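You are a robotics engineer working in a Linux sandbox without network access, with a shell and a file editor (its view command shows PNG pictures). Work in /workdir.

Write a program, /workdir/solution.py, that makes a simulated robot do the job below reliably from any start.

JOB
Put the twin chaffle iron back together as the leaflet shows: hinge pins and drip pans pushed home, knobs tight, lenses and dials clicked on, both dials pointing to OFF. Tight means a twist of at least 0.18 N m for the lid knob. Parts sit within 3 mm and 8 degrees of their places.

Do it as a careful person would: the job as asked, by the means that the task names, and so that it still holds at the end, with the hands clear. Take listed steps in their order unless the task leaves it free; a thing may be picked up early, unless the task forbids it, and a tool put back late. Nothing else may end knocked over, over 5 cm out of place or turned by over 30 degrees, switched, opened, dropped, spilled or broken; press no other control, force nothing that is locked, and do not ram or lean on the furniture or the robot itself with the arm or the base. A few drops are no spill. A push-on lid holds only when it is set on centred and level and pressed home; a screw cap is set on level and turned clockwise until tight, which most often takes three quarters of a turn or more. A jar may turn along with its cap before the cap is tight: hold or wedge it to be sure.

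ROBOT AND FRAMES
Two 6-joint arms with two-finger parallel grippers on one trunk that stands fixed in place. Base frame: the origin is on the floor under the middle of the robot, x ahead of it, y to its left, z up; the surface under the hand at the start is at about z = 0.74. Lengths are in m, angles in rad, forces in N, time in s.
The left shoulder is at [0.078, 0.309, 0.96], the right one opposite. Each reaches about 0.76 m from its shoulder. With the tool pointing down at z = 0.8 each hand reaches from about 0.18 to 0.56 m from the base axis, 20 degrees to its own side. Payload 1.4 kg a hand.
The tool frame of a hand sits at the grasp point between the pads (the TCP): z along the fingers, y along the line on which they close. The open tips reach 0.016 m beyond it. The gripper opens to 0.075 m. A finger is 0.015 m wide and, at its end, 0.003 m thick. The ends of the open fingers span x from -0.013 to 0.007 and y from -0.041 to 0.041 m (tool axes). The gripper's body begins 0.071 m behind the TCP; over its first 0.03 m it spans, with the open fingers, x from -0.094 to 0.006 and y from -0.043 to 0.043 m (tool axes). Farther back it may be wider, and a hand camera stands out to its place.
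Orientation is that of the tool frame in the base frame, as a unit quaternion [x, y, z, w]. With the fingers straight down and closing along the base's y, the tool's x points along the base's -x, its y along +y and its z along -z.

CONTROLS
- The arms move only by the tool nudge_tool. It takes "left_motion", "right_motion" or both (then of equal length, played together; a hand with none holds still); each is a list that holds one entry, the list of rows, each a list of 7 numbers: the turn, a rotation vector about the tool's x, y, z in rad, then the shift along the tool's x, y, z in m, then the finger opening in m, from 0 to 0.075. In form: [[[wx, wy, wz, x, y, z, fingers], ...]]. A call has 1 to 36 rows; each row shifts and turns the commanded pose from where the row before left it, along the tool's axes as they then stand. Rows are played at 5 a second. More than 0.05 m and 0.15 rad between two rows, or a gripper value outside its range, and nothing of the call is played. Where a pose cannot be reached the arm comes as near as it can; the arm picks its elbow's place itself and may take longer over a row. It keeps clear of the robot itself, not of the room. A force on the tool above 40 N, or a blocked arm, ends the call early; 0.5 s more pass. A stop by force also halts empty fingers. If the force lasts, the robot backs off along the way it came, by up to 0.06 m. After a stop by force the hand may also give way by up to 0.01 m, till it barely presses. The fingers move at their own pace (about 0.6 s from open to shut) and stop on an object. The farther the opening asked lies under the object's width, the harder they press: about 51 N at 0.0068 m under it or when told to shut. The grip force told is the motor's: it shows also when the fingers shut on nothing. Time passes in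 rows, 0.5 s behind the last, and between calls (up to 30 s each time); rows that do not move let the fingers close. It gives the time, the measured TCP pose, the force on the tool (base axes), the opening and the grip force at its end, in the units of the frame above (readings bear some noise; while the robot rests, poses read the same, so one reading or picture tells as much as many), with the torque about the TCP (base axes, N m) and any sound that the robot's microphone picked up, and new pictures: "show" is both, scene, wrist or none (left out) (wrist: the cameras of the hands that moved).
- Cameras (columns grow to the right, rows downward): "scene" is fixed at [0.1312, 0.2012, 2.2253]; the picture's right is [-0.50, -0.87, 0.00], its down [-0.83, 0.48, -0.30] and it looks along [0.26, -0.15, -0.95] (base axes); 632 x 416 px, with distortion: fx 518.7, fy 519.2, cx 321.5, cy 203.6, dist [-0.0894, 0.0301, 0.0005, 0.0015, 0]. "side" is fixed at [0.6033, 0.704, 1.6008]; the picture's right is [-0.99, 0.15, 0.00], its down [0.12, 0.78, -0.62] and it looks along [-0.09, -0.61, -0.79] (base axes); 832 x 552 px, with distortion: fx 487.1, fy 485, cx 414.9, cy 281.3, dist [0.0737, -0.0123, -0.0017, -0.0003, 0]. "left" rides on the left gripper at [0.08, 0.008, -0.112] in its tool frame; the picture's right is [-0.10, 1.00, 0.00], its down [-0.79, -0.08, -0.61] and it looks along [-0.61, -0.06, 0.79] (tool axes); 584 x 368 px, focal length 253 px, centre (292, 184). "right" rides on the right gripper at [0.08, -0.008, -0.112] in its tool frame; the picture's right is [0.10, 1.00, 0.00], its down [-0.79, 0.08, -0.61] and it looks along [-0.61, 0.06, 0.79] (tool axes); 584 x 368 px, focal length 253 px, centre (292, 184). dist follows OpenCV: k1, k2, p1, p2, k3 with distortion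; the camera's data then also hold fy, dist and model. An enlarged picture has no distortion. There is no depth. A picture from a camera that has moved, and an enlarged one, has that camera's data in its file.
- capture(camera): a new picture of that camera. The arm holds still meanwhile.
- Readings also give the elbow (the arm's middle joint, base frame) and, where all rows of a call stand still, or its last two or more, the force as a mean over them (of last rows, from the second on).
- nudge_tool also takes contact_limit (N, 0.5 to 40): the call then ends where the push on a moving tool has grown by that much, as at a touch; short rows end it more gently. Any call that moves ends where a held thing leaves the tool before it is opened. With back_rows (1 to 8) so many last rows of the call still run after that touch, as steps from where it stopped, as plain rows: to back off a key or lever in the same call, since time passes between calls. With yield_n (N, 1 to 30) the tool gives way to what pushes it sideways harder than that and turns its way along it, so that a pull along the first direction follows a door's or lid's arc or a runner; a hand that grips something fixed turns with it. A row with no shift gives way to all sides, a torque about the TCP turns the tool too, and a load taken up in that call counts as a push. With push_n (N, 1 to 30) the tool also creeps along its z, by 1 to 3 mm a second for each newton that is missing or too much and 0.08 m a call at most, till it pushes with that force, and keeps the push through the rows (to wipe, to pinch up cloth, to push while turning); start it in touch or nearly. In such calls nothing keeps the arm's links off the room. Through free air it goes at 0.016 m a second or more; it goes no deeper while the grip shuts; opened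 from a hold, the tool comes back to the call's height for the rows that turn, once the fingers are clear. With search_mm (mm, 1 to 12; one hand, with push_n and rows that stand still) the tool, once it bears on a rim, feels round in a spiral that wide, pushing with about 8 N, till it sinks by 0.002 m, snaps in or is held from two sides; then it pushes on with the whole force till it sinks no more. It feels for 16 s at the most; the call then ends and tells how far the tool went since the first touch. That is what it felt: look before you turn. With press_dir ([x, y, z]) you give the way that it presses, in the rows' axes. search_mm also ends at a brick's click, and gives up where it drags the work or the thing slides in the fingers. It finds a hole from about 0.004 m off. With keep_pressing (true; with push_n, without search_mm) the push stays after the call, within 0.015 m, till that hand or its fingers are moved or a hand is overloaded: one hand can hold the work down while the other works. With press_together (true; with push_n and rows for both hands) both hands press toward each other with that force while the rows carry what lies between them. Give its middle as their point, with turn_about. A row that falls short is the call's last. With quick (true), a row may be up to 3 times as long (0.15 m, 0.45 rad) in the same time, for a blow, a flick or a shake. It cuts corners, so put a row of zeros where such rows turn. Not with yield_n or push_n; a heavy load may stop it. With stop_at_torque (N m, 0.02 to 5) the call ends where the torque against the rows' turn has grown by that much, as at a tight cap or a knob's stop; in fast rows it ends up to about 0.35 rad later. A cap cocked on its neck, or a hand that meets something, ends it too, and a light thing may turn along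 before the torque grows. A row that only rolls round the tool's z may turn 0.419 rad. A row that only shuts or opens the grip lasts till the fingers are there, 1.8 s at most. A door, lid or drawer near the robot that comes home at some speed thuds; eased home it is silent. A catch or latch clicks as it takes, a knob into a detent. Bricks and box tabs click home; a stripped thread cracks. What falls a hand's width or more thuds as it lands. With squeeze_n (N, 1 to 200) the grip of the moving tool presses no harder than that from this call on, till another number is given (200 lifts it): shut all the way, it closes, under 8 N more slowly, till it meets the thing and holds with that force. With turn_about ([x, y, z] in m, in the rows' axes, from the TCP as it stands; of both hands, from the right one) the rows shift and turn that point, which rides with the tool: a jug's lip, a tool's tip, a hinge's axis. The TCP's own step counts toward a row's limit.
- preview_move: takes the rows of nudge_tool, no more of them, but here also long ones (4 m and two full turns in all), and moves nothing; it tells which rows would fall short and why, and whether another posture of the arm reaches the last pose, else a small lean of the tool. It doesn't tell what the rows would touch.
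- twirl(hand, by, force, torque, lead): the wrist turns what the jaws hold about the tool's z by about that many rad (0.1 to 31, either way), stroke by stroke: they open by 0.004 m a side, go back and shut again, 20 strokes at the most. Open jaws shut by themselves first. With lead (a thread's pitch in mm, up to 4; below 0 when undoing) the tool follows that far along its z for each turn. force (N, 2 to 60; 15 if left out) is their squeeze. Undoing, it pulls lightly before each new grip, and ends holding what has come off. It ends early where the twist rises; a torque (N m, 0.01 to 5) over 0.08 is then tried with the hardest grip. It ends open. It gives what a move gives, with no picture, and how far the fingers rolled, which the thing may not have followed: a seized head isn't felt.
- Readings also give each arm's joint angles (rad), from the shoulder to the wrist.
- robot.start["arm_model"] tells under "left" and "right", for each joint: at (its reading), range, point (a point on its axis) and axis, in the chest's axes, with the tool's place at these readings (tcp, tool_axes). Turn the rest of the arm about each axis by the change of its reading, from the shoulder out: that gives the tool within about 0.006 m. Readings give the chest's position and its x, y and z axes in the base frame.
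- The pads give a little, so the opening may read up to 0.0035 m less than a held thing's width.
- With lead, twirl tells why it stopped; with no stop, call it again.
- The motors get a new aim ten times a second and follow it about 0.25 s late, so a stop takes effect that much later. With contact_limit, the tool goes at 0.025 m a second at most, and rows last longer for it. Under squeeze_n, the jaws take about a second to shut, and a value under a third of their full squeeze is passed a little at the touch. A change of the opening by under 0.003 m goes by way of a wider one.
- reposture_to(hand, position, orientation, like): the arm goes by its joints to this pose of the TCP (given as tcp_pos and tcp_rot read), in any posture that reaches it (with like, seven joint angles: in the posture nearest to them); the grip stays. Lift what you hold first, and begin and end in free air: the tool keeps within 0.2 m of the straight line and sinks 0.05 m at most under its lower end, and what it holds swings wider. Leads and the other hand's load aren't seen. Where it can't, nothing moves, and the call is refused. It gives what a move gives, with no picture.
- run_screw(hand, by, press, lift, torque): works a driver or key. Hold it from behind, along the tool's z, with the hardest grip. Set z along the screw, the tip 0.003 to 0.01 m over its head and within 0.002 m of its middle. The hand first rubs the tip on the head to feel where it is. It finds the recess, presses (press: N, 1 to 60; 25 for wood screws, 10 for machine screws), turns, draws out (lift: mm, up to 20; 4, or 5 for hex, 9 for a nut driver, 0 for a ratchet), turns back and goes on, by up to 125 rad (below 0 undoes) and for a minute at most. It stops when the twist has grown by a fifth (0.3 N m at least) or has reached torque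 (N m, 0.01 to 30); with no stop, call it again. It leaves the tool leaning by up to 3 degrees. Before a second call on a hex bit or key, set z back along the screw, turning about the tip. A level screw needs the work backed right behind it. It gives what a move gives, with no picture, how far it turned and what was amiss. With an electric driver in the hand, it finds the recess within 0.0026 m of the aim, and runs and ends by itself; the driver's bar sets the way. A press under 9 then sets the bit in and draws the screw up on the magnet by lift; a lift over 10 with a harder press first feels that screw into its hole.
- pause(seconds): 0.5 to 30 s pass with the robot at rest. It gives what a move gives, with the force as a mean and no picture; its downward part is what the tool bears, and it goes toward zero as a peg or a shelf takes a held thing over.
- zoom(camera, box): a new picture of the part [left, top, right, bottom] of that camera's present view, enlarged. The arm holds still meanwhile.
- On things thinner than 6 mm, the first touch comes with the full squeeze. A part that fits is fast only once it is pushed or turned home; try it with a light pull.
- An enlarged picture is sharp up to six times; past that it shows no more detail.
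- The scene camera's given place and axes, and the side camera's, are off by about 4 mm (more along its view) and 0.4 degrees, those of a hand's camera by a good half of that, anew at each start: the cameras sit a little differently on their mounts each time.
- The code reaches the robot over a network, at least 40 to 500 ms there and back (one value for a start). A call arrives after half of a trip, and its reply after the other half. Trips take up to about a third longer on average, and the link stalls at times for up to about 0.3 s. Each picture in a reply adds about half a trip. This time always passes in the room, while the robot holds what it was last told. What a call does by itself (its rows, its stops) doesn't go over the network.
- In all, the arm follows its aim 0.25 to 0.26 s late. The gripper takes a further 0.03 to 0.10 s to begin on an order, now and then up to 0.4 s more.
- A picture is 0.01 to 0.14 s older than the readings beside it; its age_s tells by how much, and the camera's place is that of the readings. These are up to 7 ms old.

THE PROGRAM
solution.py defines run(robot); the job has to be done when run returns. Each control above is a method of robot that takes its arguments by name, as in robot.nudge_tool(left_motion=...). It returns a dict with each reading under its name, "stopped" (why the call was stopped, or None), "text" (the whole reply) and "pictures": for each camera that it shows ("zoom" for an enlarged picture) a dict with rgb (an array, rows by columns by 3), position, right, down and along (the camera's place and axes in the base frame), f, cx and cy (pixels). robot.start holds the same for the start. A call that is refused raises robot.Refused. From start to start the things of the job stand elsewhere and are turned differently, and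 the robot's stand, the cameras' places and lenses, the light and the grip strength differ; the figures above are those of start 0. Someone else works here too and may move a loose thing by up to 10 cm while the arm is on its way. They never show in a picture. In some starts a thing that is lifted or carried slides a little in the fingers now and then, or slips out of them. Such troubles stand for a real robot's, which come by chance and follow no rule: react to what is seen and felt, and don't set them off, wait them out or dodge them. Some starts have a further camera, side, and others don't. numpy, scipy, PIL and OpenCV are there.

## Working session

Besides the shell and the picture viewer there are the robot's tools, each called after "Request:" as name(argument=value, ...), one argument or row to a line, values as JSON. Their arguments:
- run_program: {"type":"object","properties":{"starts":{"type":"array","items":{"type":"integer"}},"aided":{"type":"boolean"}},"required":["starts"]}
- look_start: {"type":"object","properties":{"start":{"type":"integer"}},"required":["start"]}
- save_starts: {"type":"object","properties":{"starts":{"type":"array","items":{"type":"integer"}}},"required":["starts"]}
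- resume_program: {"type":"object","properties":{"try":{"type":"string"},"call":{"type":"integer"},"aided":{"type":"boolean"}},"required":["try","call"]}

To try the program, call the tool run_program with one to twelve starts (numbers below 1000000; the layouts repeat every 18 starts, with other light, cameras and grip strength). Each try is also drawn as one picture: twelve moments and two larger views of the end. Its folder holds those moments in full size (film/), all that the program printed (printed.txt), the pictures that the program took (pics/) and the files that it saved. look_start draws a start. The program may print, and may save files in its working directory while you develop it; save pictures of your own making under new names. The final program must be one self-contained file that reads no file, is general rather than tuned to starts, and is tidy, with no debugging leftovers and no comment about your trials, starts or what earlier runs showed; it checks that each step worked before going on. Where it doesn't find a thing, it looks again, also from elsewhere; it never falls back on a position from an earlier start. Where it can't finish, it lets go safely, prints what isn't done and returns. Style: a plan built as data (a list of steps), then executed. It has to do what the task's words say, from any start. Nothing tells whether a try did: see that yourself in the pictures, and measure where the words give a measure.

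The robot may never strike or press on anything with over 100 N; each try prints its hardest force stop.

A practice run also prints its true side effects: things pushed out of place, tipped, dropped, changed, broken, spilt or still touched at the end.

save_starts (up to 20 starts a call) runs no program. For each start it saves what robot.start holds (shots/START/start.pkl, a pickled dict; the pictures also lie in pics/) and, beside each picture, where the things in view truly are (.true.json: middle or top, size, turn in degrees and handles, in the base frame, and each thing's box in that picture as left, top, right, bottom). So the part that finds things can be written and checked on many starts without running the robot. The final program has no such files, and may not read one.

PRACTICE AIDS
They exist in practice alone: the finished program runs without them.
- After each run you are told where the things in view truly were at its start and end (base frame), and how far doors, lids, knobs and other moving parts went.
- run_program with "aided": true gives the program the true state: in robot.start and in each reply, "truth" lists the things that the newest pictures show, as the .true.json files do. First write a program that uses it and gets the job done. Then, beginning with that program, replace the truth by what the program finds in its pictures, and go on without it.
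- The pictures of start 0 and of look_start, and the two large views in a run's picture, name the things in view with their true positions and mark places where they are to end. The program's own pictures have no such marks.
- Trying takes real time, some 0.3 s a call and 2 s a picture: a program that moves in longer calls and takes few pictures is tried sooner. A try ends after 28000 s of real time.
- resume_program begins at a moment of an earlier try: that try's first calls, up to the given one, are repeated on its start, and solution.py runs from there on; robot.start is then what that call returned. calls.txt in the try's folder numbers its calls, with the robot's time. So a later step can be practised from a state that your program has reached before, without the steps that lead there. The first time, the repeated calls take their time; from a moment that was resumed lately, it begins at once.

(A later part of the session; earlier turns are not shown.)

```bash
cd /workdir; grep -vE "TRUTH-ODD" runs/031_start4/log.txt | awk '/STATE s8 /{f=1} /STATE s15/{f=0} f' | cut -c1-170 | grep -vE "^\s+(base|load|sight|peck|turn) " | head -90; grep -E "TRUTH \[" runs/031_start*/log.txt | cut -c1-700
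```

```text
STATE s8 call=311 t=609 cpu=108
MOVE t=609 teal lid (left) ('left', 14.9, [0.594, 0.401], 'grip', 453, 'tilt', 25, [0.6, 0.38])
  weight 0.65
MOVE t=648 teal lid (left) ('left', 6.5, [0.6, 0.375], 'grip', 333, 'tilt', 55, False)
    look left located=False innov [0. 0. 0. 0. 0. 0.]
    look left located=False innov [0. 0. 0. 0. 0. 0.]
  weight 0.85
 seated #81 teal lid seen=0.71 n=1178 shows=None d [ 0.2 -0.8  0.   0.3  0.  -1. ] sd [0.1 0.1 0. ]
  offset teal lid left [-0.3  0.8  0.1] 0.3 -0.2 0.1
STATE s9 call=361 t=694 cpu=118
MOVE t=694 yellow lid (right) ('right', 4.3, [0.611, -0.456], 'grip', 391, 'tilt', 30, False)
  weight 1.29
 seated #90 yellow lid seen=0.67 n=1504 shows=None d [-0.4  0.7 -0.2  0.   0.3 -1.1] sd [0.1 0.  0.1]
  offset yellow lid right [ 0.3 -0.7  0.2] 0.5 0.3 0.1
STATE s10 call=391 t=757 cpu=126
MOVE t=757 hinge pin (left) ('right', 16.6, [0.537, -0.359], 'grip', 74, 'tilt', 20, [0.54, -0.32])
  weight 0.19
MOVE t=798 hinge pin (left) ('right', 7.2, [0.541, -0.324], 'grip', 36, 'tilt', 40, False)
  weight 0.1
  push right 4.5 6.0
 seated #103 hinge pin seen=0.70 n=148 shows=None d [ -3.7  -6.6  -4.8 -57.    4.4   0.7] sd [0.8 0.5 0.5]
  shove 3 [ 0.3 -0.5  0.4]
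  shove 6 [ 1.3 -0.5 -0.9]
  shove 9 [ 2.8 -0.4 -0.8]
 seated #105 teal lid seen=0.61 n=979 shows=None d [-1.1  0.  -0.1 -0.1 -0.  -0.8] sd [0.1 0.2 0. ]
  offset teal lid right [0.8 0.8 0.4] 0.2 0.6 0.2
 seated #107 hinge pin seen=0.71 n=112 shows=None d [-2.3  0.5 -0.9  0.6  2.9  1. ] sd [0.6 0.4 0.4]
  offset hinge pin right [ 0.7 -0.  -0. ] 0.0 -0.0 0.6
STATE s11 call=454 t=870 cpu=147
MOVE t=870 hinge pin (right) ('left', 9.9, [0.709, 0.343], 'grip', 80, 'tilt', 50, False)
  weight 0.28
  push right 0.2 14.9
 seated #116 hinge pin seen=0.72 n=224 shows=None d [ 1.6  0.3 -1.   7.8 -3.1  3.1] sd [0.2 0.5 0.6]
  shove 3 [-2.9 -0.5  2.3]
  shove 6 [-3.6 -0.6  2. ]
  shove 9 [-4.8 -0.8  2.3]
 seated #118 yellow lid seen=0.55 n=1070 shows=None d [-0.2 -1.5 -0.   0.1  0.1  0.8] sd [0.1 0.2 0.2]
  offset yellow lid right [0.2 0.7 0.6] 0.7 0.2 0.2
 seated #120 hinge pin seen=0.70 n=182 shows=None d [ 3.  -0.8 -0.9  1.2 -2.3 -0.1] sd [0.1 0.3 0.3]
  offset hinge pin right [ 0.6 -0.  -0. ] 0.0 0.0 0.3
STATE s12 call=502 t=986 cpu=163
MOVE t=986 lid knob (left) ('right', 3.8, [0.387, -0.006], 'grip', 457, 'tilt', 45, False)
  weight -0.14
  stroke right 7.9 9
    look right located=False innov [0. 0. 0. 0. 0. 0.]
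 seated #129 lid knob seen=0.48 n=242 shows=None d [ 1.6  0.8 -3.5  6.5 -3.5  0. ] sd [0.2 0.4 0.2]
    look right located=False innov [0. 0. 0. 0. 0. 0.]
 seated #131 lid knob seen=0.61 n=208 shows=None d [ 4.3  0.1 -1.4 -5.5  4.4  0.2] sd [0.5 0.1 0.1]
    look right located=False innov [0. 0. 0. 0. 0. 0.]
 seated #133 lid knob seen=0.51 n=262 shows=None d [ 2.6 -0.3 -0.2  1.2  3.3  0. ] sd [0.4 0.1 0.1]
    look right located=False innov [0. 0. 0. 0. 0. 0.]
 seated #135 lid knob seen=0.63 n=202 shows=None d [ 1.3 -0.5 -1.3 -0.  -1.3 -0. ] sd [0.4 0.1 0.1]
    look right located=False innov [0. 0. 0. 0. 0. 0.]
 seated #137 teal lid seen=0.59 n=1188 shows=None d [ 8.   0.7 -1.1 -0.2 -0.1 -6.2] sd [0.1 0.  0.1]
  offset teal lid right [-7.1 -0.4 -0.4] 0.2 -5.4 0.1
 seated #139 teal lid seen=0.64 n=1138 shows=None d [ 0.7 -0.3  0.2 -0.   0.5  3.6] sd [0.1 0.1 0.1]
  offset teal lid right [-7.9 -0.2 -0.3] 0.4 -5.9 0.1
  FAULT teal lid (left) aside t=1250 call=635
 seated #143 teal lid seen=0.54 n=1126 shows=None d [-0.5 -0.5 -0.1  0.2 -0.3 -2.2] sd [0.1 0.1 0.1]
  align [-7.3  0.9  0.   0.   0.   5.5]
 seated #145 teal lid seen=0.55 n=1128 shows=None d [ 0.2  0.8 -0.2  0.1 -0.6 -2. ] sd [0.1 0.1 0.1]
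  align [-2.7 -0.5  0.   0.   0.   2. ]
    look right located=False innov [0. 0. 0. 0. 0. 0.]
 seated #147 teal lid seen=0.56 n=1128 shows=None d [ 1.3 -0.6 -0.7 -0.  -0.2  0. ] sd [0.1 0.1 0.1]
  align [-0.  -0.3  0.   0.   0.  -0. ]
 seated #149 teal lid seen=0.61 n=1194 shows=None d [-1.1 -0.5  0.5 -0.2  1.4 -1. ] sd [0.1 0.1 0. ]
  offset teal lid right [ 1.1  0.1 -0.2] 0.6 0.9 0.1
STATE s13 call=657 t=1278 cpu=182
MOVE t=1278 lid knob (right) ('right', 2.0, [0.377, -0.154], 'grip', 327, 'tilt', 25, False)
  weight 0.12
  stroke right 3.2 15
 seated #158 lid knob seen=0.47 n=304 shows=None d [ 0.3 -2.9 -0.9  6.1 -2.  -0. ] sd [0.1 0.3 0.2]
 seated #160 lid knob seen=0.73 n=232 shows=None d [ 6.6  2.2 -2.3 -5.8  2.1  0. ] sd [0.3 0.3 0.2]
 seated #162 lid knob seen=0.75 n=234 shows=None d [ 1.2 -0.6 -1.6 -0.1 -0.1 -0. ] sd [0.3 0.2 0.2]
 seated #164 yellow lid seen=0.68 n=1320 shows=None d [ 7.6 -0.1 -0.6  0.5 -0.6 -5.2] sd [0.1 0.  0.1]
  offset yellow lid right [-7.5  0.5  0.6] 0.6 -5.6 0.1
 seated #166 yellow lid seen=0.67 n=1242 shows=None d [ 0.3 -1.4 -0.8 -0.7 -0.1  0.1] sd [0.1 0.  0.1]
  offset yellow lid right [-8.   1.5 -0.2] 0.5 -6.0 0.1
  FAULT yellow lid (right) aside t=1498 call=747
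 seated #170 yellow lid seen=0.64 n=1154 shows=None d [-0.8  0.6  0.1 -0.2  0.1  0.9] sd [0.1 0.  0.1]
  align [-7.3  1.9  0.   0.   0.   5.6]
 seated #172 yellow lid seen=0.64 n=1164 shows=None d [ 0.6 -1.7 -0.2  0.2 -0.2 -0.2] sd [0.1 0.  0.1]
  align [-2.8  1.9  0.   0.   0.   2.2]
 seated #174 yellow lid seen=0.66 n=1142 shows=None d [-0.  -0.6 -0.3  0.1 -0.1  0.5] sd [0.1 0.  0.1]
  align [-0.5  1.7  0.   0.   0.   0.5]
 seated #176 yellow lid seen=0.67 n=1140 shows=None d [ 0.  -0.1 -0.5 -0.1 -0.2 -0.1] sd [0.1 0.  0.1]
  align [ 1.5  1.5  0.   0.   0.  -1. ]
 seated #178 yellow lid seen=0.67 n=1132 shows=None d [-0.1 -0.2  0.  -0.   0.2 -0.2] sd [0.1 0.  0.1]
  align [ 1.6  0.6  0.   0.   0.  -1.1]
 seated #180 yellow lid seen=0.65 n=1148 shows=None d [-0.1  0.1 -0.2  0.2 -0.6  0.2] sd [0.1 0.  0.1]
runs/031_start1/log.txt:  TRUTH [0.596, -0.064] heating ring(74,13,38|-93,0) lower plate(-73,-4,52|1,0) upper plate(-73,28,80|-0,0) teal lid(-73,30,77|-0,0) hinge pin(-83,91,71|-0,27) drip pan(-74,-88,20|-0,0) heating ring(-74,14,38|-140,0) lower plate(75,-3,52|1,0) upper plate(74,24,80|-0,0) yellow lid(74,28,77|1,0) hinge pin(83,91,71|180,9) drip pan(73,-88,20|-0,0) lid knob(-73,17,103|-172,0) heat dial(120,-81,43|2,0) lamp lens(-27,-82,41|113,0)
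runs/031_start10/log.txt:  TRUTH [0.48, -0.066] heating ring(-75,15,38|82,0) lower plate(-74,-3,52|0,0) upper plate(-75,24,80|-1,0) teal lid(-75,27,77|0,0) hinge pin(-84,90,71|0,45) drip pan(74,-87,20|0,0) heating ring(73,16,38|-11,0) lower plate(73,-3,52|0,0) upper plate(74,24,80|0,0) yellow lid(74,28,77|0,0) hinge pin(82,91,71|-180,9) drip pan(-74,-88,20|0,0) lid knob(-75,15,103|-113,0) heat dial(-120,-83,43|-2,0) lamp lens(29,-82,41|57,0)
runs/031_start13/log.txt:  TRUTH [0.527, 0.068] heating ring(-74,14,38|9,0) heating ring(84,4,45|-49,14)
runs/031_start4/log.txt:  TRUTH [0.573, -0.066] heating ring(74,15,38|27,0) lower plate(74,-5,52|0,0) upper plate(75,23,80|0,0) teal lid(-79,27,77|-4,0) hinge pin(83,90,71|-180,9) heating ring(-75,14,38|-154,0) lower plate(-73,-5,52|-1,0) upper plate(-79,23,80|-5,0) yellow lid(74,26,77|0,0) hinge pin(-83,90,71|0,63) lid knob(74,13,103|-137,0) lamp lens(-28,-82,41|136,0)
runs/031_start6/log.txt:  TRUTH [0.529, -0.057] heating ring(75,14,38|115,0) lower plate(-73,-5,52|-0,0) upper plate(-74,25,80|2,0) teal lid(-74,27,77|2,0) drip pan(-76,-88,20|1,0) heating ring(-73,15,38|-123,0) lower plate(75,-4,52|-0,0) upper plate(72,25,80|-0,0) yellow lid(73,28,77|1,0) hinge pin(82,89,71|180,63) drip pan(74,-88,20|1,0) lid knob(73,15,103|174,0) heat dial(120,-82,43|-0,0) lamp lens(-28,-82,41|62,0) lid knob(-73,15,103|-139,0)
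runs/031_start7/log.txt:  TRUTH [0.472, -0.177] heating ring(-74,15,38|12,0) lower plate(75,-4,52|-1,0) upper plate(-74,23,80|-0,0) teal lid(-74,28,77|-0,0) hinge pin(-82,92,71|-1,9) drip pan(73,-88,20|-0,0) heating ring(74,15,38|-75,0) lower plate(-75,-4,52|1,0) upper plate(74,25,80|-0,0) yellow lid(75,28,77|1,0) hinge pin(83,90,71|180,9) drip pan(-76,-88,20|-0,0) lid knob(74,15,103|-69,0) heat dial(120,-82,43|-0,0) lamp lens(-28,-81,41|76,0)
runs/031_start8/log.txt:  TRUTH [0.471, -0.171] heating ring(75,14,38|-143,0) lower plate(74,-5,52|1,0) upper plate(74,24,80|-0,0) teal lid(-74,29,77|1,0) hinge pin(83,89,71|180,9) drip pan(-74,-88,20|-0,0) heating ring(-73,13,38|-169,0) lower plate(-73,-4,52|1,0) upper plate(-73,26,80|1,0) yellow lid(74,28,77|1,0) hinge pin(-82,91,71|-0,9) drip pan(75,-88,20|-0,0) lid knob(73,14,103|164,0) heat dial(120,-82,43|1,0) lamp lens(28,-82,41|6,0)
runs/031_start9/log.txt:  TRUTH [0.51, 0.095] heating ring(-73,15,38|-21,0) lower plate(-73,-4,52|-0,0) upper plate(-74,26,80|1,0) teal lid(-74,28,77|1,0) hinge pin(83,90,71|179,9) drip pan(-74,-87,20|-0,0) heating ring(74,16,38|102,0) lower plate(75,-4,52|-0,0) upper plate(76,25,80|1,0) yellow lid(74,29,77|1,0) hinge pin(-85,90,71|-0,9) drip pan(74,-88,20|-0,0) lid knob(-74,15,103|-73,0) heat dial(120,-82,43|1,0) lamp lens(-28,-81,41|-126,0)
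```

```bash
cd /workdir; for s in 1 6 7 8 9 10; do echo == $s; grep -E "SETBACK|FAULT|LOST|GAVEUP|wide|END|align|trouble|MOVE t=[0-9]+ base" runs/031_start$s/log.txt | cut -c1-170 | head -24; done
```

```text
== 1
  trouble []
MOVE t=190 base None
  SETBACK fit the upper plate (right) the upper plate is not where it was t=410 call=181
  wide 0.45 0.68 [-3.2  3.2  3.7  1.5 -1.9 -4.5]
  FAULT teal lid (left) aside t=1169 call=514
  align [ 1.1 -8.7  0.   0.   0.   6.6]
  align [ 1.7 -1.8  0.   0.   0.   1.4]
  align [ 1.3 -0.4  0.   0.   0.   0.3]
  align [-0.7  0.9  0.   0.   0.  -0.7]
  align [-0.8  1.   0.   0.   0.  -0.8]
  align [-0.9  0.7  0.   0.   0.  -0.6]
  FAULT yellow lid (right) aside t=1473 call=650
  align [ 0.2 -7.8  0.   0.   0.   5.8]
  align [ 0.4 -1.1  0.   0.   0.   0.9]
  align [ 0.4  0.5  0.   0.   0.  -0.3]
END t=2058 cpu=208 mem=221
== 6
  trouble []
MOVE t=229 base None
  FAULT upper plate (right) aside t=531 call=227
  FAULT yellow lid (right) aside t=943 call=420
  align [ 0.8 -0.9  0.   0.   0.   0.7]
  align [ 0.6 -0.6  0.   0.   0.   0.4]
  align [ 0.7  0.1  0.   0.   0.  -0.1]
  FAULT teal lid (left) aside t=1227 call=538
  align [ 0.4 -9.   0.   0.   0.   6.8]
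  align [ 1.8 -2.4  0.   0.   0.   1.8]
  align [ 0.5  0.5  0.   0.   0.  -0.4]
  FAULT yellow lid (right) aside t=1492 call=643
  align [ 0.3 -8.3  0.   0.   0.   6.2]
  align [-0.2 -1.5  0.   0.   0.   1.1]
  align [ 0.2 -0.3  0.   0.   0.   0.2]
END t=2170 cpu=227 mem=180
== 7
  trouble [('drip pan', 9), ('hinge pin', 82)]
MOVE t=205 base ('right', 30.9, [0.523, -0.117], 'DRAG', 12, 'tilt', 25, [0.46, -0.18])
  FAULT teal lid (left) aside t=1189 call=488
  align [-0.8 -7.5  0.   0.   0.   5.7]
  align [-1.  -1.7  0.   0.   0.   1.3]
  align [-1.  -0.5  0.   0.   0.   0.4]
  align [ 0.6  0.6  0.   0.   0.  -0.4]
  align [ 0.7  0.7  0.   0.   0.  -0.5]
  align [ 0.7  0.7  0.   0.   0.  -0.5]
  FAULT yellow lid (right) aside t=1470 call=604
  align [ 0.7 -8.3  0.   0.   0.   6.2]
  align [ 0.5 -2.4  0.   0.   0.   1.8]
  align [ 0.2  0.5  0.   0.   0.  -0.3]
END t=2211 cpu=234 mem=224
== 8
  trouble []
MOVE t=185 base None
  wide 0.56 0.78 [ 4.9 -0.  -2.1  1.9  3.4  5. ]
  FAULT teal lid (left) aside t=1077 call=491
  align [-7.5  0.6  0.   0.   0.   5.6]
  align [-2.1  0.4  0.   0.   0.   1.6]
  align [-0.1  0.4  0.   0.   0.   0.1]
  FAULT yellow lid (right) aside t=1340 call=602
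  align [-7.6 -0.9  0.   0.   0.   5.8]
  align [-1.5 -0.2  0.   0.   0.   1.1]
  align [-0.1 -0.   0.   0.   0.   0.1]
  SETBACK fit the heat dial (left) the base is not where it was t=1506 call=695
  SETBACK fit the heat dial (right) there is no way to bring the heat dial (right) to its seat t=1616 call=751
END t=1996 cpu=221 mem=236
== 9
  trouble [('drip pan', 4), ('hinge pin', 7), ('hinge pin', 97)]
MOVE t=194 base ('left', 35.5, [0.53, -0.003], 'DRAG', 14, 'tilt', 35, [0.51, 0.12])
  SETBACK bring the base within reach the left arm was stopped: stopped in row 15 (left hand): the held thing left the tool; the commanded pose is now the measured one t=
  trouble [('drip pan', 4), ('hinge pin', 8), ('hinge pin', 90)]
MOVE t=365 base ('left', 25.9, [0.519, 0.04], 'DRAG', 19, 'tilt', 60, [0.5, 0.12])
  SETBACK bring the base within reach the left arm was stopped: stopped in row 8 (left hand): the held thing left the tool; the commanded pose is now the measured one t=4
  trouble [('drip pan', 4), ('hinge pin', 9), ('hinge pin', 17)]
MOVE t=432 base ('left', 25.3, [0.512, 0.05], 'DRAG', 10, 'tilt', 15, [0.51, 0.11])
  FAULT teal lid (left) aside t=1350 call=677
  align [ 0.2 -7.8  0.   0.   0.   5.8]
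  align [ 0.8 -1.8  0.   0.   0.   1.3]
  align [ 0.7 -0.1  0.   0.   0.   0. ]
  FAULT yellow lid (right) aside t=1610 call=796
  align [-0.1 -8.4  0.   0.   0.   6.3]
  align [ 1.  -3.6  0.   0.   0.   2.6]
  align [ 0.9 -0.8  0.   0.   0.   0.5]
  align [-0.1  0.8  0.   0.   0.  -0.6]
END t=2245 cpu=314 mem=235
== 10
  trouble [('drip pan', 2), ('hinge pin', 96)]
MOVE t=170 base ('right', 32.1, [0.535, -0.119], 'DRAG', 11, 'tilt', 20, [0.48, -0.06])
  SETBACK fit the lid knob (left) the right arm was stopped: stopped in row 19 (right hand): the held thing left the tool; the commanded pose is now the measured one t=11
  wide 0.6 0.78 [-0.9  3.3 -3.1 -7.1 -0.  -0. ]
  FAULT teal lid (left) aside t=1215 call=603
  align [ 1.3 -5.   0.   0.   0.   3.7]
  align [ 1.  -2.9  0.   0.   0.   2.1]
  align [ 0.2 -0.6  0.   0.   0.   0.4]
  FAULT yellow lid (right) aside t=1434 call=709
  align [-0.8 -7.7  0.   0.   0.   5.8]
  align [-0.7 -1.9  0.   0.   0.   1.4]
  align [ 0.7  0.4  0.   0.   0.  -0.3]
  align [ 0.7  0.5  0.   0.   0.  -0.4]
  align [ 0.7  0.5  0.   0.   0.  -0.4]
  align [ 0.5  0.5  0.   0.   0.  -0.4]
  SETBACK fit the drip pan (left) the drip pan (left) does not go in t=1894 call=962
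  wide 0.48 0.68 [-2.9  3.6  2.3  9.4  6.5  0. ]
  FAULT teal lid (left) aside t=2297 call=1162
  align [-1.3 -0.8  0.   0.   0.   0.6]
  align [-1.3 -0.7  0.   0.   0.   0.6]
  align [-1.1 -0.1  0.   0.   0.   0.1]
  align [ 0.3  1.   0.   0.   0.  -0.7]
  align [ 0.4  1.   0.   0.   0.  -0.8]
  align [ 0.7  0.5  0.   0.   0.  -0.4]
```

```bash
cd /workdir; cat dev/sh0.py; cat dev/p1.py | head -40; grep -E "trouble|MOVE t=[0-9]+ base" runs/031_start4/log.txt; cat src/f_parts.py
```

```text
import sys,glob,os
os.environ['OMP_NUM_THREADS']='1'; os.environ['OPENBLAS_NUM_THREADS']='1'
exec(compile(''.join(open(f).read() for f in sorted(glob.glob('/workdir/src/[a-y]_*.py'))),'/workdir/solution.py','exec'))
import pickle,time
from PIL import Image
np.set_printoptions(precision=3,suppress=True,linewidth=170)
exec(open('/workdir/dev/tools.py').read())
from sh0 import *
from common import truth
class FakeRobot: pass
def note(*a):
    if a[0]=='trouble': print('   ',a[1])
import sh0; sh0.note=note
def setup(s):
    R=FakeRobot(); R.start=pickle.load(open(f'/workdir/shots/{s}/start.pkl','rb'))
    W=World(None); T=truth(s)
    W.things=[Thing(KINDS[t['name']],level(tpose(t))) for t in T]; W.base=W.things[0]
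    f=f'/tmp/w{s+18}.pkl'
    if os.path.exists(f):
        L,top,lp=pickle.load(open(f,'rb')); K={k.name:k for k in KINDS.values()}
        off=W.base.pose@inverse(L[0][1])
        W.things=[Thing(K[n],off@p) for n,p in L]; W.base=W.things[0]; W.top=top+off[:2,3]; W.fixed=[(leaflet_shape(420),off@lp)]
    else:
        P=np.array([t.pose[:2,3] for t in W.things]); x0=P[:,0].min()-0.035; W.top=np.array([(x0,-0.6),(x0+0.7,-0.6),(x0+0.7,0.6),(x0,0.6)]); W.fixed=[(leaflet_shape(420),flat_pose(x0+0.5,W.base.pose[1,3],TABLE,0))]
    return W,[Hand(R,n,W) for n in ('left','right')]
def describe(g):
    return '%d'%round(math.degrees(math.acos(-g[2,2])))
if __name__=='__main__':
  for s in map(int,sys.argv[1:]):
    W,H=setup(s); P=Planner(W,H); out=[]; t0=time.time()
    for k,st in enumerate(PLAN):
        if k==2:
            for _ in range(6):
                m=P.best_slide(PLAN[2:])
                if m is None: break
                zone=swept(BASE.shape,W.base.pose,m.stopover); way=W.within(zone)
                out.append(f"SLIDE{((m.stopover-W.base.pose)[:2,3]*1e3).round().astype(int).tolist()}/{m.cost:.0f}{[t.kind.name.split()[-1] for t in way]}")
                for t in way:
                    a=P.best_aside(t,[zone])
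                    if a is None: out.append('NOASIDE')
                    else: t.pose=a.stopover; out.append('%.0f'%a.cost)
                if not way: W.move(W.base,m.stopover)
            out.append('t=%.0f'%(time.time()-t0))
        o=st.kind.name.split()[-1 if st.kind not in (LOWER,UPPER) else 0][:4]+':'
        th=W.loose(st.kind)
        if not th: continue
        for hop in range(4):
  trouble [('hinge pin', 6), ('heat dial', 100)]
MOVE t=187 base ('right', 11.9, [0.593, -0.058], 'DRAG', 38, 'tilt', 50, [0.57, -0.06])


# ---------------------------------------------------------------- the iron, its parts and the hand

WELL, HINGE, POSTS = (74, 14), (90, 72), (28, 120, -82)


def base_shape():
    shape = Shape(4)
    shape.block((-148, 148), (-106, 106), (0, 34))
    shape.paint("black", np.vstack([mesh([0], (-50, 80), [34]), mesh(np.linspace(-140, 140, 9), (-98, 98), [34]),
                                    mesh((-140, 140), (-60, -30, 60), [34])]))
    shape.paint("white", np.vstack([around(9, 42, 4, side * WELL[0], WELL[1]) for side in (1, -1)]))
    shape.paint("table", np.vstack([mesh(np.linspace(-140, 140, 6), (-118, 118), [17]), mesh((-160, 160), (-90, -30, 30, 90), [17])]))
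    for side in (1, -1):
        x, y = side * WELL[0], WELL[1]
        shape.barrel((-144, side * 104.2, 31.8), (144, side * 104.2, 31.8), 2)
        shape.barrel((side * 146.2, -102, 31.8), (side * 146.2, 102, 31.8), 2)
        shape.tube(x, y, 53, 60, 34, 50)
        shape.tube(x, y, 0, 19, 34, 42)
        for radius, z in ((60, 50), (55.4, 50), (53, 47.3), (19, 34), (19, 41), (17.5, 42)):
            shape.circle((x, y, z), radius)
        for hand in (1, -1):
            shape.frame(shape.block((x + 11 * hand, x + 19 * hand), (78, 102), (34, 82)))
            shape.frame(shape.solid([[(x + hand * u, end, z) for u, z in ((9, 34), (9, 47.5), (11.5, 50), (13, 50), (13, 34))]
                                     for end in (-66, -50)]))
            shape.stroke((x + 30 * hand, -106, 10), (x + 30 * hand, -106, 28))
            for face in (11, 19):
                shape.circle((x + face * hand, *HINGE), 3.4, axis=0)
        shape.stroke((x - 30, -106, 28), (x + 30, -106, 28))
        for post in POSTS[:2]:
            shape.tube(side * post, POSTS[2], 0, 3, 34, 43)
            shape.barrel((side * post, POSTS[2], 34), (side * post, POSTS[2], 41), 3)
    return shape


def ring_shape():
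    shape = Shape(2)
    shape.tube(0, 0, 20, 29, 0, 7)
    shape.tube(0, 0, 23, 26, 0, 8.5)
    for radius, z in ((29, 0), (29, 7.1), (20.2, 7.1), (20.2, 0)):
        shape.circle((0, 0, z), radius)
    shape.paint("copper", around(24.5, 9, 16))
    shape.paint("table", np.vstack([around(35, 4, 10), around(10, 4, 6)]))
    return shape


def lower_shape():
    shape = Shape(2.5)
    shape.tube(0, 0, 0, 52, 0, 9)
    shape.tube(0, 0, 48.5, 52, 0, 12)
    for radius, z in ((52, 12), (48.5, 12), (52, 0)):
        shape.circle((0, 0, z), radius)
    shape.frame(shape.block((-8, 8), (-88, -62), (1, 17)))
    shape.frame(shape.block((-6, 6), (-62, -51), (3, 12)))
    shape.paint("black", np.vstack([around(3, 9, 4), around(47, 11, 12), mesh((-4, 4), (-84, -79, -74, -67), [13])]))
    shape.paint("table", np.vstack([around(59, 6, 10), mesh((-16, 16), (-80, -68), [8])]))
    return shape


def upper_shape():
    shape = Shape(2.5)
    for inner, outer, low, high in ((0, 52, 0, 8), (41, 45, 8, 20), (0, 11, 8, 20), (0, 3, 20, 48)):
        shape.tube(0, 0, inner, outer, low, high)
    for radius, z, weight in ((52, 0, 1), (52, 8, 1), (41, 20, 1), (45, 20, 1), (41, 8, 0.5), (45, 8, 0.5), (11, 20, 1),
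                              (11, 8, 1), (3, 20, 1), (2.2, 48, 1)):
        shape.circle((0, 0, z), radius, weight)
    shape.barrel((0, 0, 8), (0, 0, 20), 11)
    shape.barrel((0, 0, 21), (0, 0, 46), 3)
    shape.frame(shape.block((-10, 10), (51, 72), (2, 6)))
    shape.paint("black", np.vstack([around(25, 8, 4), around(47, 8, 12), mesh((-6, 0, 6), (61, 68), [6])]))
    shape.paint("table", np.vstack([around(59, 6, 10), mesh((-16, 16), [66], [4]), mesh((-4, 4), (78, 83), [4])]))
    return shape


def lid_shape(colour):
    shape = Shape(2.5)
    for outer, high in ((59, 14), (56, 18), (52, 21), (17, 30.5)):
        shape.tube(0, 0, 0, outer, 0, high)
    shape.rounded((0, 0, 12.7), 52, 7)
    for radius, z in ((59, 0), (17, 20), (16.2, 30.5), (3.8, 30.5)):
        shape.circle((0, 0, z), radius)
    for radius in (27.4, 29.6, 35.4, 37.6, 43.4, 45.6):
        shape.circle((0, 0, 20.7), radius, 0.4)
    shape.barrel((0, 0, 20), (0, 0, 29.5), 17)
    shape.frame(shape.block((-10, 10), (57, 86), (0, 18)))
    shape.paint(colour, np.vstack([around(52, 20, 12), around(23, 20, 4)]))
    shape.paint("black", mesh((-6, 0, 6), (70, 76, 82), [15]))
    shape.paint("table", np.vstack([around(67, 8, 10), mesh((-19, 19), [78], [9])]))
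    return shape


def pin_shape():
    shape = Shape(1.5)
    hexagon = around(8 / math.cos(30 * DEG), 0, 6)
    shape.frame(shape.solid([np.c_[np.full(6, x), hexagon[:, 1], 8 + hexagon[:, 0]] for x in (-31, -13)]))
    shape.solid([np.c_[np.full(6, x), 0.3 * hexagon[:, 1], 8 + 0.3 * hexagon[:, 0]] for x in (-13, 29)])
    shape.barrel((-12, 0, 8), (24, 0, 8), 3)
    shape.barrel((25, 0, 8), (31, 0, 8), 3, 1)
    shape.stroke((31, -1, 8), (31, 1, 8), 2)
    shape.paint("steel", np.vstack([mesh((-22, -27, -17), (0, -4, 4), [13]), mesh(np.linspace(-7, 24, 9), [0], [9])]))
    shape.paint("table", np.vstack([mesh((-3, 10, 23), (-9, 9), [8]), mesh([-22], (-16, 16), [8]), mesh((-39, 37), (-2, 2), [8])]))
    return shape


def pan_shape():
    shape = Shape(2.5)
    shape.frame(shape.block((-33, 33), (-22, -18), (0, 20)))
    shape.frame(shape.block((-9, 9), (-42, -22), (1, 17)))
    shape.block((-28, 28), (-18, 42), (0, 2))
    for wall in (((-28, -26.5), (-18, 42)), ((26.5, 28), (-18, 42)), ((-28, 28), (40.5, 42)), ((-28, 28), (-18, -16.5))):
        shape.block(*wall, (0, 15.5))
    for z in (1, 15.5):
        shape.stroke((-24, 42, z), (24, 42, z))
        for x in (-28, 28):
            shape.stroke((x, -14, z), (x, 38, z))
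    shape.paint("steel", mesh((0, -21, 21), (12, -6, 35), [8]))
    shape.paint("black", np.vstack([mesh((-4, 4), (-38, -32, -26), [12]), mesh((-29, -17, 17, 29), [-20], [12])]))
    shape.paint("table", np.vstack([mesh((-35, 35), (0, 18, 36), [8]), mesh((-18, 0, 18), [49], [8]), mesh((-20, 20), [-35], [8])]))
    return shape


def can_shape(radius, height, colour):
    shape = Shape(1.2)
    shape.tube(0, 0, 0, radius, 0, height)
    shape.circle((0, 0, 0), radius)
    shape.circle((0, 0, height), radius - 0.3)
    shape.barrel((0, 0, 0), (0, 0, height), radius)
    shape.paint(colour, np.vstack([around(0.2 * radius, height, 2), around(0.7 * radius, height, 10)]))
    shape.paint("table", around(radius + 6, height / 2, 10))
    return shape


def leaflet_shape(width):
    shape = Shape(10)
    shape.solid([[(x, y, z) for x, z in ((-2, 0), (157, 253), (175, 253), (175, 0))] for y in (-width / 2 - 3, width / 2 + 3)])
    return shape


FINGER = ((16, -7, 6, 3.0), (-11, -29.8, 6, 7.6), (-48, -63, 6.5, 22.7), (-71, -84, 6.5, 24.0))


def hand_shape(opening):
    """The fingers (given as cuts across them: z, least and most x, thickness) and the gripper's body."""
    shape = Shape(1.5)
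    shape.block((-94, 10), (-62, 62), (-101, -62))
    for side in (1, -1):
        cuts = np.array([[(x, side * (opening / MM / 2 + y), z) for x, y in ((least, 0), (least, 3), (most, thick), (most, 0))]
                         for z, least, most, thick in FINGER])
        shape.solid(cuts[:2])
        shape.solid(cuts[1:])
        for run in (((5.8, 3.1, 15), (6, 7.6, -11), (6.45, 22.65, -48)), ((6, 0.6, 16), (6, 2.2, 16)),
                    ((5, 0, 16), (-7, -0.1, 16), (-37.4, 1.2, -20), (-66.7, 3.6, -52))):
            run = (np.array(run) + (0, opening / MM / 2, 0)) * (1, side, 1)
            for start, end in zip(run, run[1:]):
                shape.stroke(start, end)
    return shape


def hand_balls(opening):
    """Centres and radii of balls that fill the hand, its camera and the wrist, with more margin farther back."""
    balls = [(x, y, -86, 19) for x in (-80, -56, -32, -8) for y in (-32, 0, 32)]
    balls += [(-44, 0, z, 40) for z in (-125, -165, -205)] + [(80, 0, -112, 24), (20, 0, -110, 14), (45, 0, -110, 14)]
    z, least, most, thick = np.array(FINGER)[::-1].T
    for at in (14.4, 10.5, 6, 0.5, -6, -14, -24, -37, -54):
        radius = np.interp(at, z, thick) / 2
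        xs = np.linspace(np.interp(at, z, least) + radius, np.interp(at, z, most) - radius, 5 if at > -20 else 4)
        balls += [(x, side * (opening / MM / 2 + radius), at, radius + 0.03 * (14.4 - at)) for x in xs for side in (1, -1)]
    return np.array(balls) * MM


@dataclass
class Grips:
    """Tool poses in a part's frame, with the width that each grips (0 for the shut fingertips) and a cost for being less sure."""
    poses: np.ndarray
    widths: np.ndarray
    costs: np.ndarray

    @property
    def openings(self):
        return self.widths + 2 * PLAY * (self.widths > 0)


def grips(*families, rolls=(0,), least_tilt=-35):
    """Each family: the point (mm) that the fingertips reach down to, width (mm), headings, lean, cost."""
    rows = []
    for point, width, headings, lean, cost in families:
        heading, tilt, roll = mesh(headings, np.arange(least_tilt, 66, 5), rolls).T
        poses = turn(0, lean * DEG) @ hand_turn(heading * DEG, tilt * DEG) @ turn(2, roll * DEG)
        tips = np.outer(np.clip(tilt / 6.5 - 1, -4, 5) * np.cos(roll * DEG), (1, 0, 0)) + (0, 0, 16)
        poses[:, :3, 3] = (point - np.einsum("nij,nj->ni", poses[:, :3, :3], tips)) * MM
        rows.append(Grips(poses, np.full(len(poses), width * MM), cost + ((tilt - 15) / 40) ** 2 + np.abs(roll) / 90))
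    return joined(*rows)


def joined(*rows):
    return Grips(*(np.concatenate([getattr(row, name) for row in rows]) for name in ("poses", "widths", "costs")))


def fingertips(points, cost=0, least_tilt=-35):
    return grips(*((point, 0, ANY, 0, cost) for point in points), rolls=(0, 45, -45, 90, -90), least_tilt=least_tilt)


def pinches(points, axis, widths, cost=0):
    """Grips at arm's length on a piece that is thin along an axis; they may be askew, for it gives way as the fingers close."""
    family = grips(*((point, width, ANY, 0, cost) for point in points for width in widths), rolls=range(-90, 91, 15), least_tilt=30)
    facing = np.abs(family.poses[:, axis, 1])
    keep = facing > 0.45
    return Grips(family.poses[keep] @ shift(0, 0, 4 * MM), family.widths[keep], (family.costs + 8 * (1 - facing))[keep])


@dataclass(eq=False)
class Kind:
    """A sort of part. The repeat is the turn after which it looks the same; 0 if it is round.

    It is carried by its grips and slid along the table by its drags. The weight is in N; the heel
    is the point (mm) at which it is pushed home.
    """
    name: str
    shape: Shape
    repeat: float = 0.0
    grips: Grips = None
    drags: Grips = None
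    weight: float = 0.5
    heel: tuple = None


PLAY = 6 * MM
ANY, ALONG, ACROSS, ASKEW = np.arange(0, 360, 10), (90, 270), (0, 180), (0, 15, 30, 150, 165, 180, 195, 210, 330, 345)
BASE = Kind("base", base_shape(), 2 * math.pi, drags=grips(((0, WELL[1], 38), 42, ALONG, 0, 0)))
RING = Kind("heating ring", ring_shape(), 0, grips(((0, 0, 3.0), 58, ANY, 0, 0)), fingertips([(0, 0, 2.5)]))
LOWER = Kind("lower plate", lower_shape(), 2 * math.pi,
             grips(((0, -77, 9.8), 16, ALONG, 0, 0), ((0, -75, 5), 16, ALONG, 0, 0), ((0, -75, 13.8), 26, ACROSS, 0, 4)))
UPPER = Kind("upper plate", upper_shape(), 2 * math.pi, grips(((0, 0, 11), 22, ANY, 0, 0)))
TEAL, YELLOW = (Kind(colour + " lid", lid_shape(colour), 2 * math.pi, grips(((0, 0, 23.5), 34, ANY, 0, 0)))
                for colour in ("teal", "yellow"))
PIN = Kind("hinge pin", pin_shape(), 2 * math.pi,
           grips(((-23, 0, 3.5), 18, ACROSS, 0, 0.5), ((-22, 0, 12.6), 18, ALONG, 0, 2),
                 *(((-23, side, 6.3), 16, ACROSS, 30 * side, 0) for side in (1, -1))),
           joined(pinches(mesh((2, 18), [0], [6]), 1, (8, 16, 30)), pinches(mesh((2, 18), [0], [9]), 1, (2, 12), 5),
                  fingertips(mesh((0, 16), (-20, 20), [3]), 8, 30), fingertips(mesh((0, 16), (-13, 13), [7]), 12, 30)),
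           heel=(-31, 0, 8))
PAN = Kind("drip pan", pan_shape(), 2 * math.pi,
           grips(((0, -33, 5), 18, ALONG, 0, 0), ((0, -29.2, 6), 25.5, ACROSS, 0, 1), ((0, 0, 4), 56, ALONG, 0, 1)),
           joined(pinches(mesh((-27, 27), (2, 26), [11]), 0, (6, 18)), pinches(mesh([0], [41], [11]), 1, (6, 18)),
                  pinches([(0, -34, 9)], 0, (20, 30)), fingertips([(0, 12, 5)], 3, 30),
                  fingertips([(0, 0, 10), (0, 25, 10), (11, 12, 10), (-11, 12, 10)], 8, 30)), heel=(0, -42, 9))
KNOB = Kind("lid knob", can_shape(15, 20, "black"), 0, grips(((0, 0, 6), 30, ANY, 0, 0)))
DIAL = Kind("heat dial", can_shape(15, 17.5, "white"), 2 * math.pi, grips(((0, 0, 5), 30, ANY, 0, 0)))
LENS = Kind("lamp lens", can_shape(8, 13.6, "amber"), 0, grips(((0, 0, 4), 16, ANY, 0, 0)))
```

```bash
cd /workdir; grep -l "left the tool" runs/*/calls.txt runs/*/log.txt 2>/dev/null | head -30; echo; head -5 runs/031_start13/calls.txt | cut -c1-250; for s in 9 10 13; do echo == $s; grep -B3 -A4 "left the tool" runs/031_start$s/log.txt | grep -v TRUTH-ODD | cut -c1-230; done; ls runs/031_start13 runs/031_start13/film
```

```text
runs/027_start2/log.txt
runs/030_start2/log.txt
runs/031_start10/log.txt
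runs/031_start13/log.txt
runs/031_start9/log.txt

1 1.9 s reposture_to
2 4.0 s reposture_to
3 4.2 s capture
4 4.5 s zoom
5 4.8 s zoom
== 9
    look left located=False innov [0. 0. 0. 0. 0. 0.]
  drag 42.9 54.0 [-20.  120.2   0. ]
    press l t=350 n=21 err [16.7 -0.3 11.6  1.2 -2.1  3.5] lag [0. 0. 0. 0. 0. 0.] F [-2.  2. -0.] w=0.2 stopped in row 15 (left hand): the held thing left the tool; the commanded pose is now the measured one
  SETBACK bring the base within reach the left arm was stopped: stopped in row 15 (left hand): the held thing left the tool; the commanded pose is now the measured one t=350 call=159
  survey base(519,40) lid(528,419) lid(572,-408) plate(527,-257) plate(319,201) plate(360,-484) plate(387,445) pan(731,361) pan(751,-317) knob(314,341) knob(381,-366) dial(322,32) dial(280,-0) lens(357,-162) lens(301,-117) pin(742
--
    look left located=False innov [0. 0. 0. 0. 0. 0.]
    look left located=False innov [0. 0. 0. 0. 0. 0.]
  drag 42.9 54.0 [-20.  80.   0.]
    press l t=416 n=15 err [24.2 -9.1 15.8  0.9 -3.1  5.2] lag [0. 0. 0. 0. 0. 0.] F [-1.  1. -0.] w=0.1 stopped in row 8 (left hand): the held thing left the tool; the commanded pose is now the measured one
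  SETBACK bring the base within reach the left arm was stopped: stopped in row 8 (left hand): the held thing left the tool; the commanded pose is now the measured one t=416 call=197
  survey base(512,50) lid(528,419) lid(572,-408) plate(527,-257) plate(319,201) plate(360,-484) plate(387,445) pan(731,361) pan(751,-317) knob(314,341) knob(381,-366) dial(322,32) dial(280,-0) lens(357,-162) lens(301,-117) pin(742
== 10
  turn 14 0.03 29.7 [-2.6  1.7  0.5  0.3  0.4  0.7] [-1.4, -1.5, 0.2]
  turn 14 0.05 29.0 [-2.9  3.6  1.   0.2  0.4  0.8] [-3.6, -2.0, 2.0]
  turn 14 0.02 29.2 [-2.9  3.3  0.2  0.4  0.2  0.9] [-4.9, -4.6, 1.1]
    press r t=1107 n=18 err [-19.8  13.3  -2.5   1.    4.    3.5] lag [0. 0. 0. 0. 0. 0.] F [-0.  3.  2.] w=8.3 stopped in row 19 (right hand): the held thing left the tool; the commanded pose is now the measured one
  SETBACK fit the lid knob (left) the right arm was stopped: stopped in row 19 (right hand): the held thing left the tool; the commanded pose is now the measured one t=1107 call=544
  survey base(481,-64) pan(678,-355) pan(677,153) knob(284,-185) dial(316,10) dial(261,-74) lens(369,-279) lens(431,-361)
  stroke right 4.1 14
  wide 0.6 0.78 [-0.9  3.3 -3.1 -7.1 -0.  -0. ]
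== 13
  offset heating ring left [0.5 0.2 0.9] 0.2 0.0 0.1
STATE s2 call=62 t=146 cpu=23
MOVE t=146 heating ring (right) ('left', 3.9, [0.357, -0.124], 'grip', 267, 'tilt', 40, False)
    follow l t=175 n=17 err [-1.3 -0.8  2.2 -0.3 -0.2 -0.2] lag [0. 0. 0. 0. 0. 0.] F [ 1. -0. -0.] w=0.2 stopped in row 18 (left hand): the held thing left the tool; the commanded pose is now the measured one
  SETBACK fit the heating ring (right) the left arm was stopped: stopped in row 18 (left hand): the held thing left the tool; the commanded pose is now the measured one t=175 call=75
  LOST heating ring [534.1  -7.1 827.3] t=176 call=76
  survey base(520,67) lid(507,535) lid(550,-414) plate(540,355) plate(581,-161) plate(405,-407) plate(308,523) pan(688,266) pan(714,-259) knob(361,-40) knob(293,78) dial(358,103) dial(322,175) lens(381,424) lens(269,-2) pin(763,39
runs/031_start13:
calls.txt
film
film.png
log.txt
map.pkl
o
pics
printed.txt
s1.pkl
s2.pkl
s3.pkl
solution.py

runs/031_start13/film:
00_0s.png
01_28s.png
02_56s.png
03_78s.png
04_101s.png
05_140s.png
06_175s.png
07_202s.png
08_219s.png
09_229s.png
10_246s.png
11_254s.png
```

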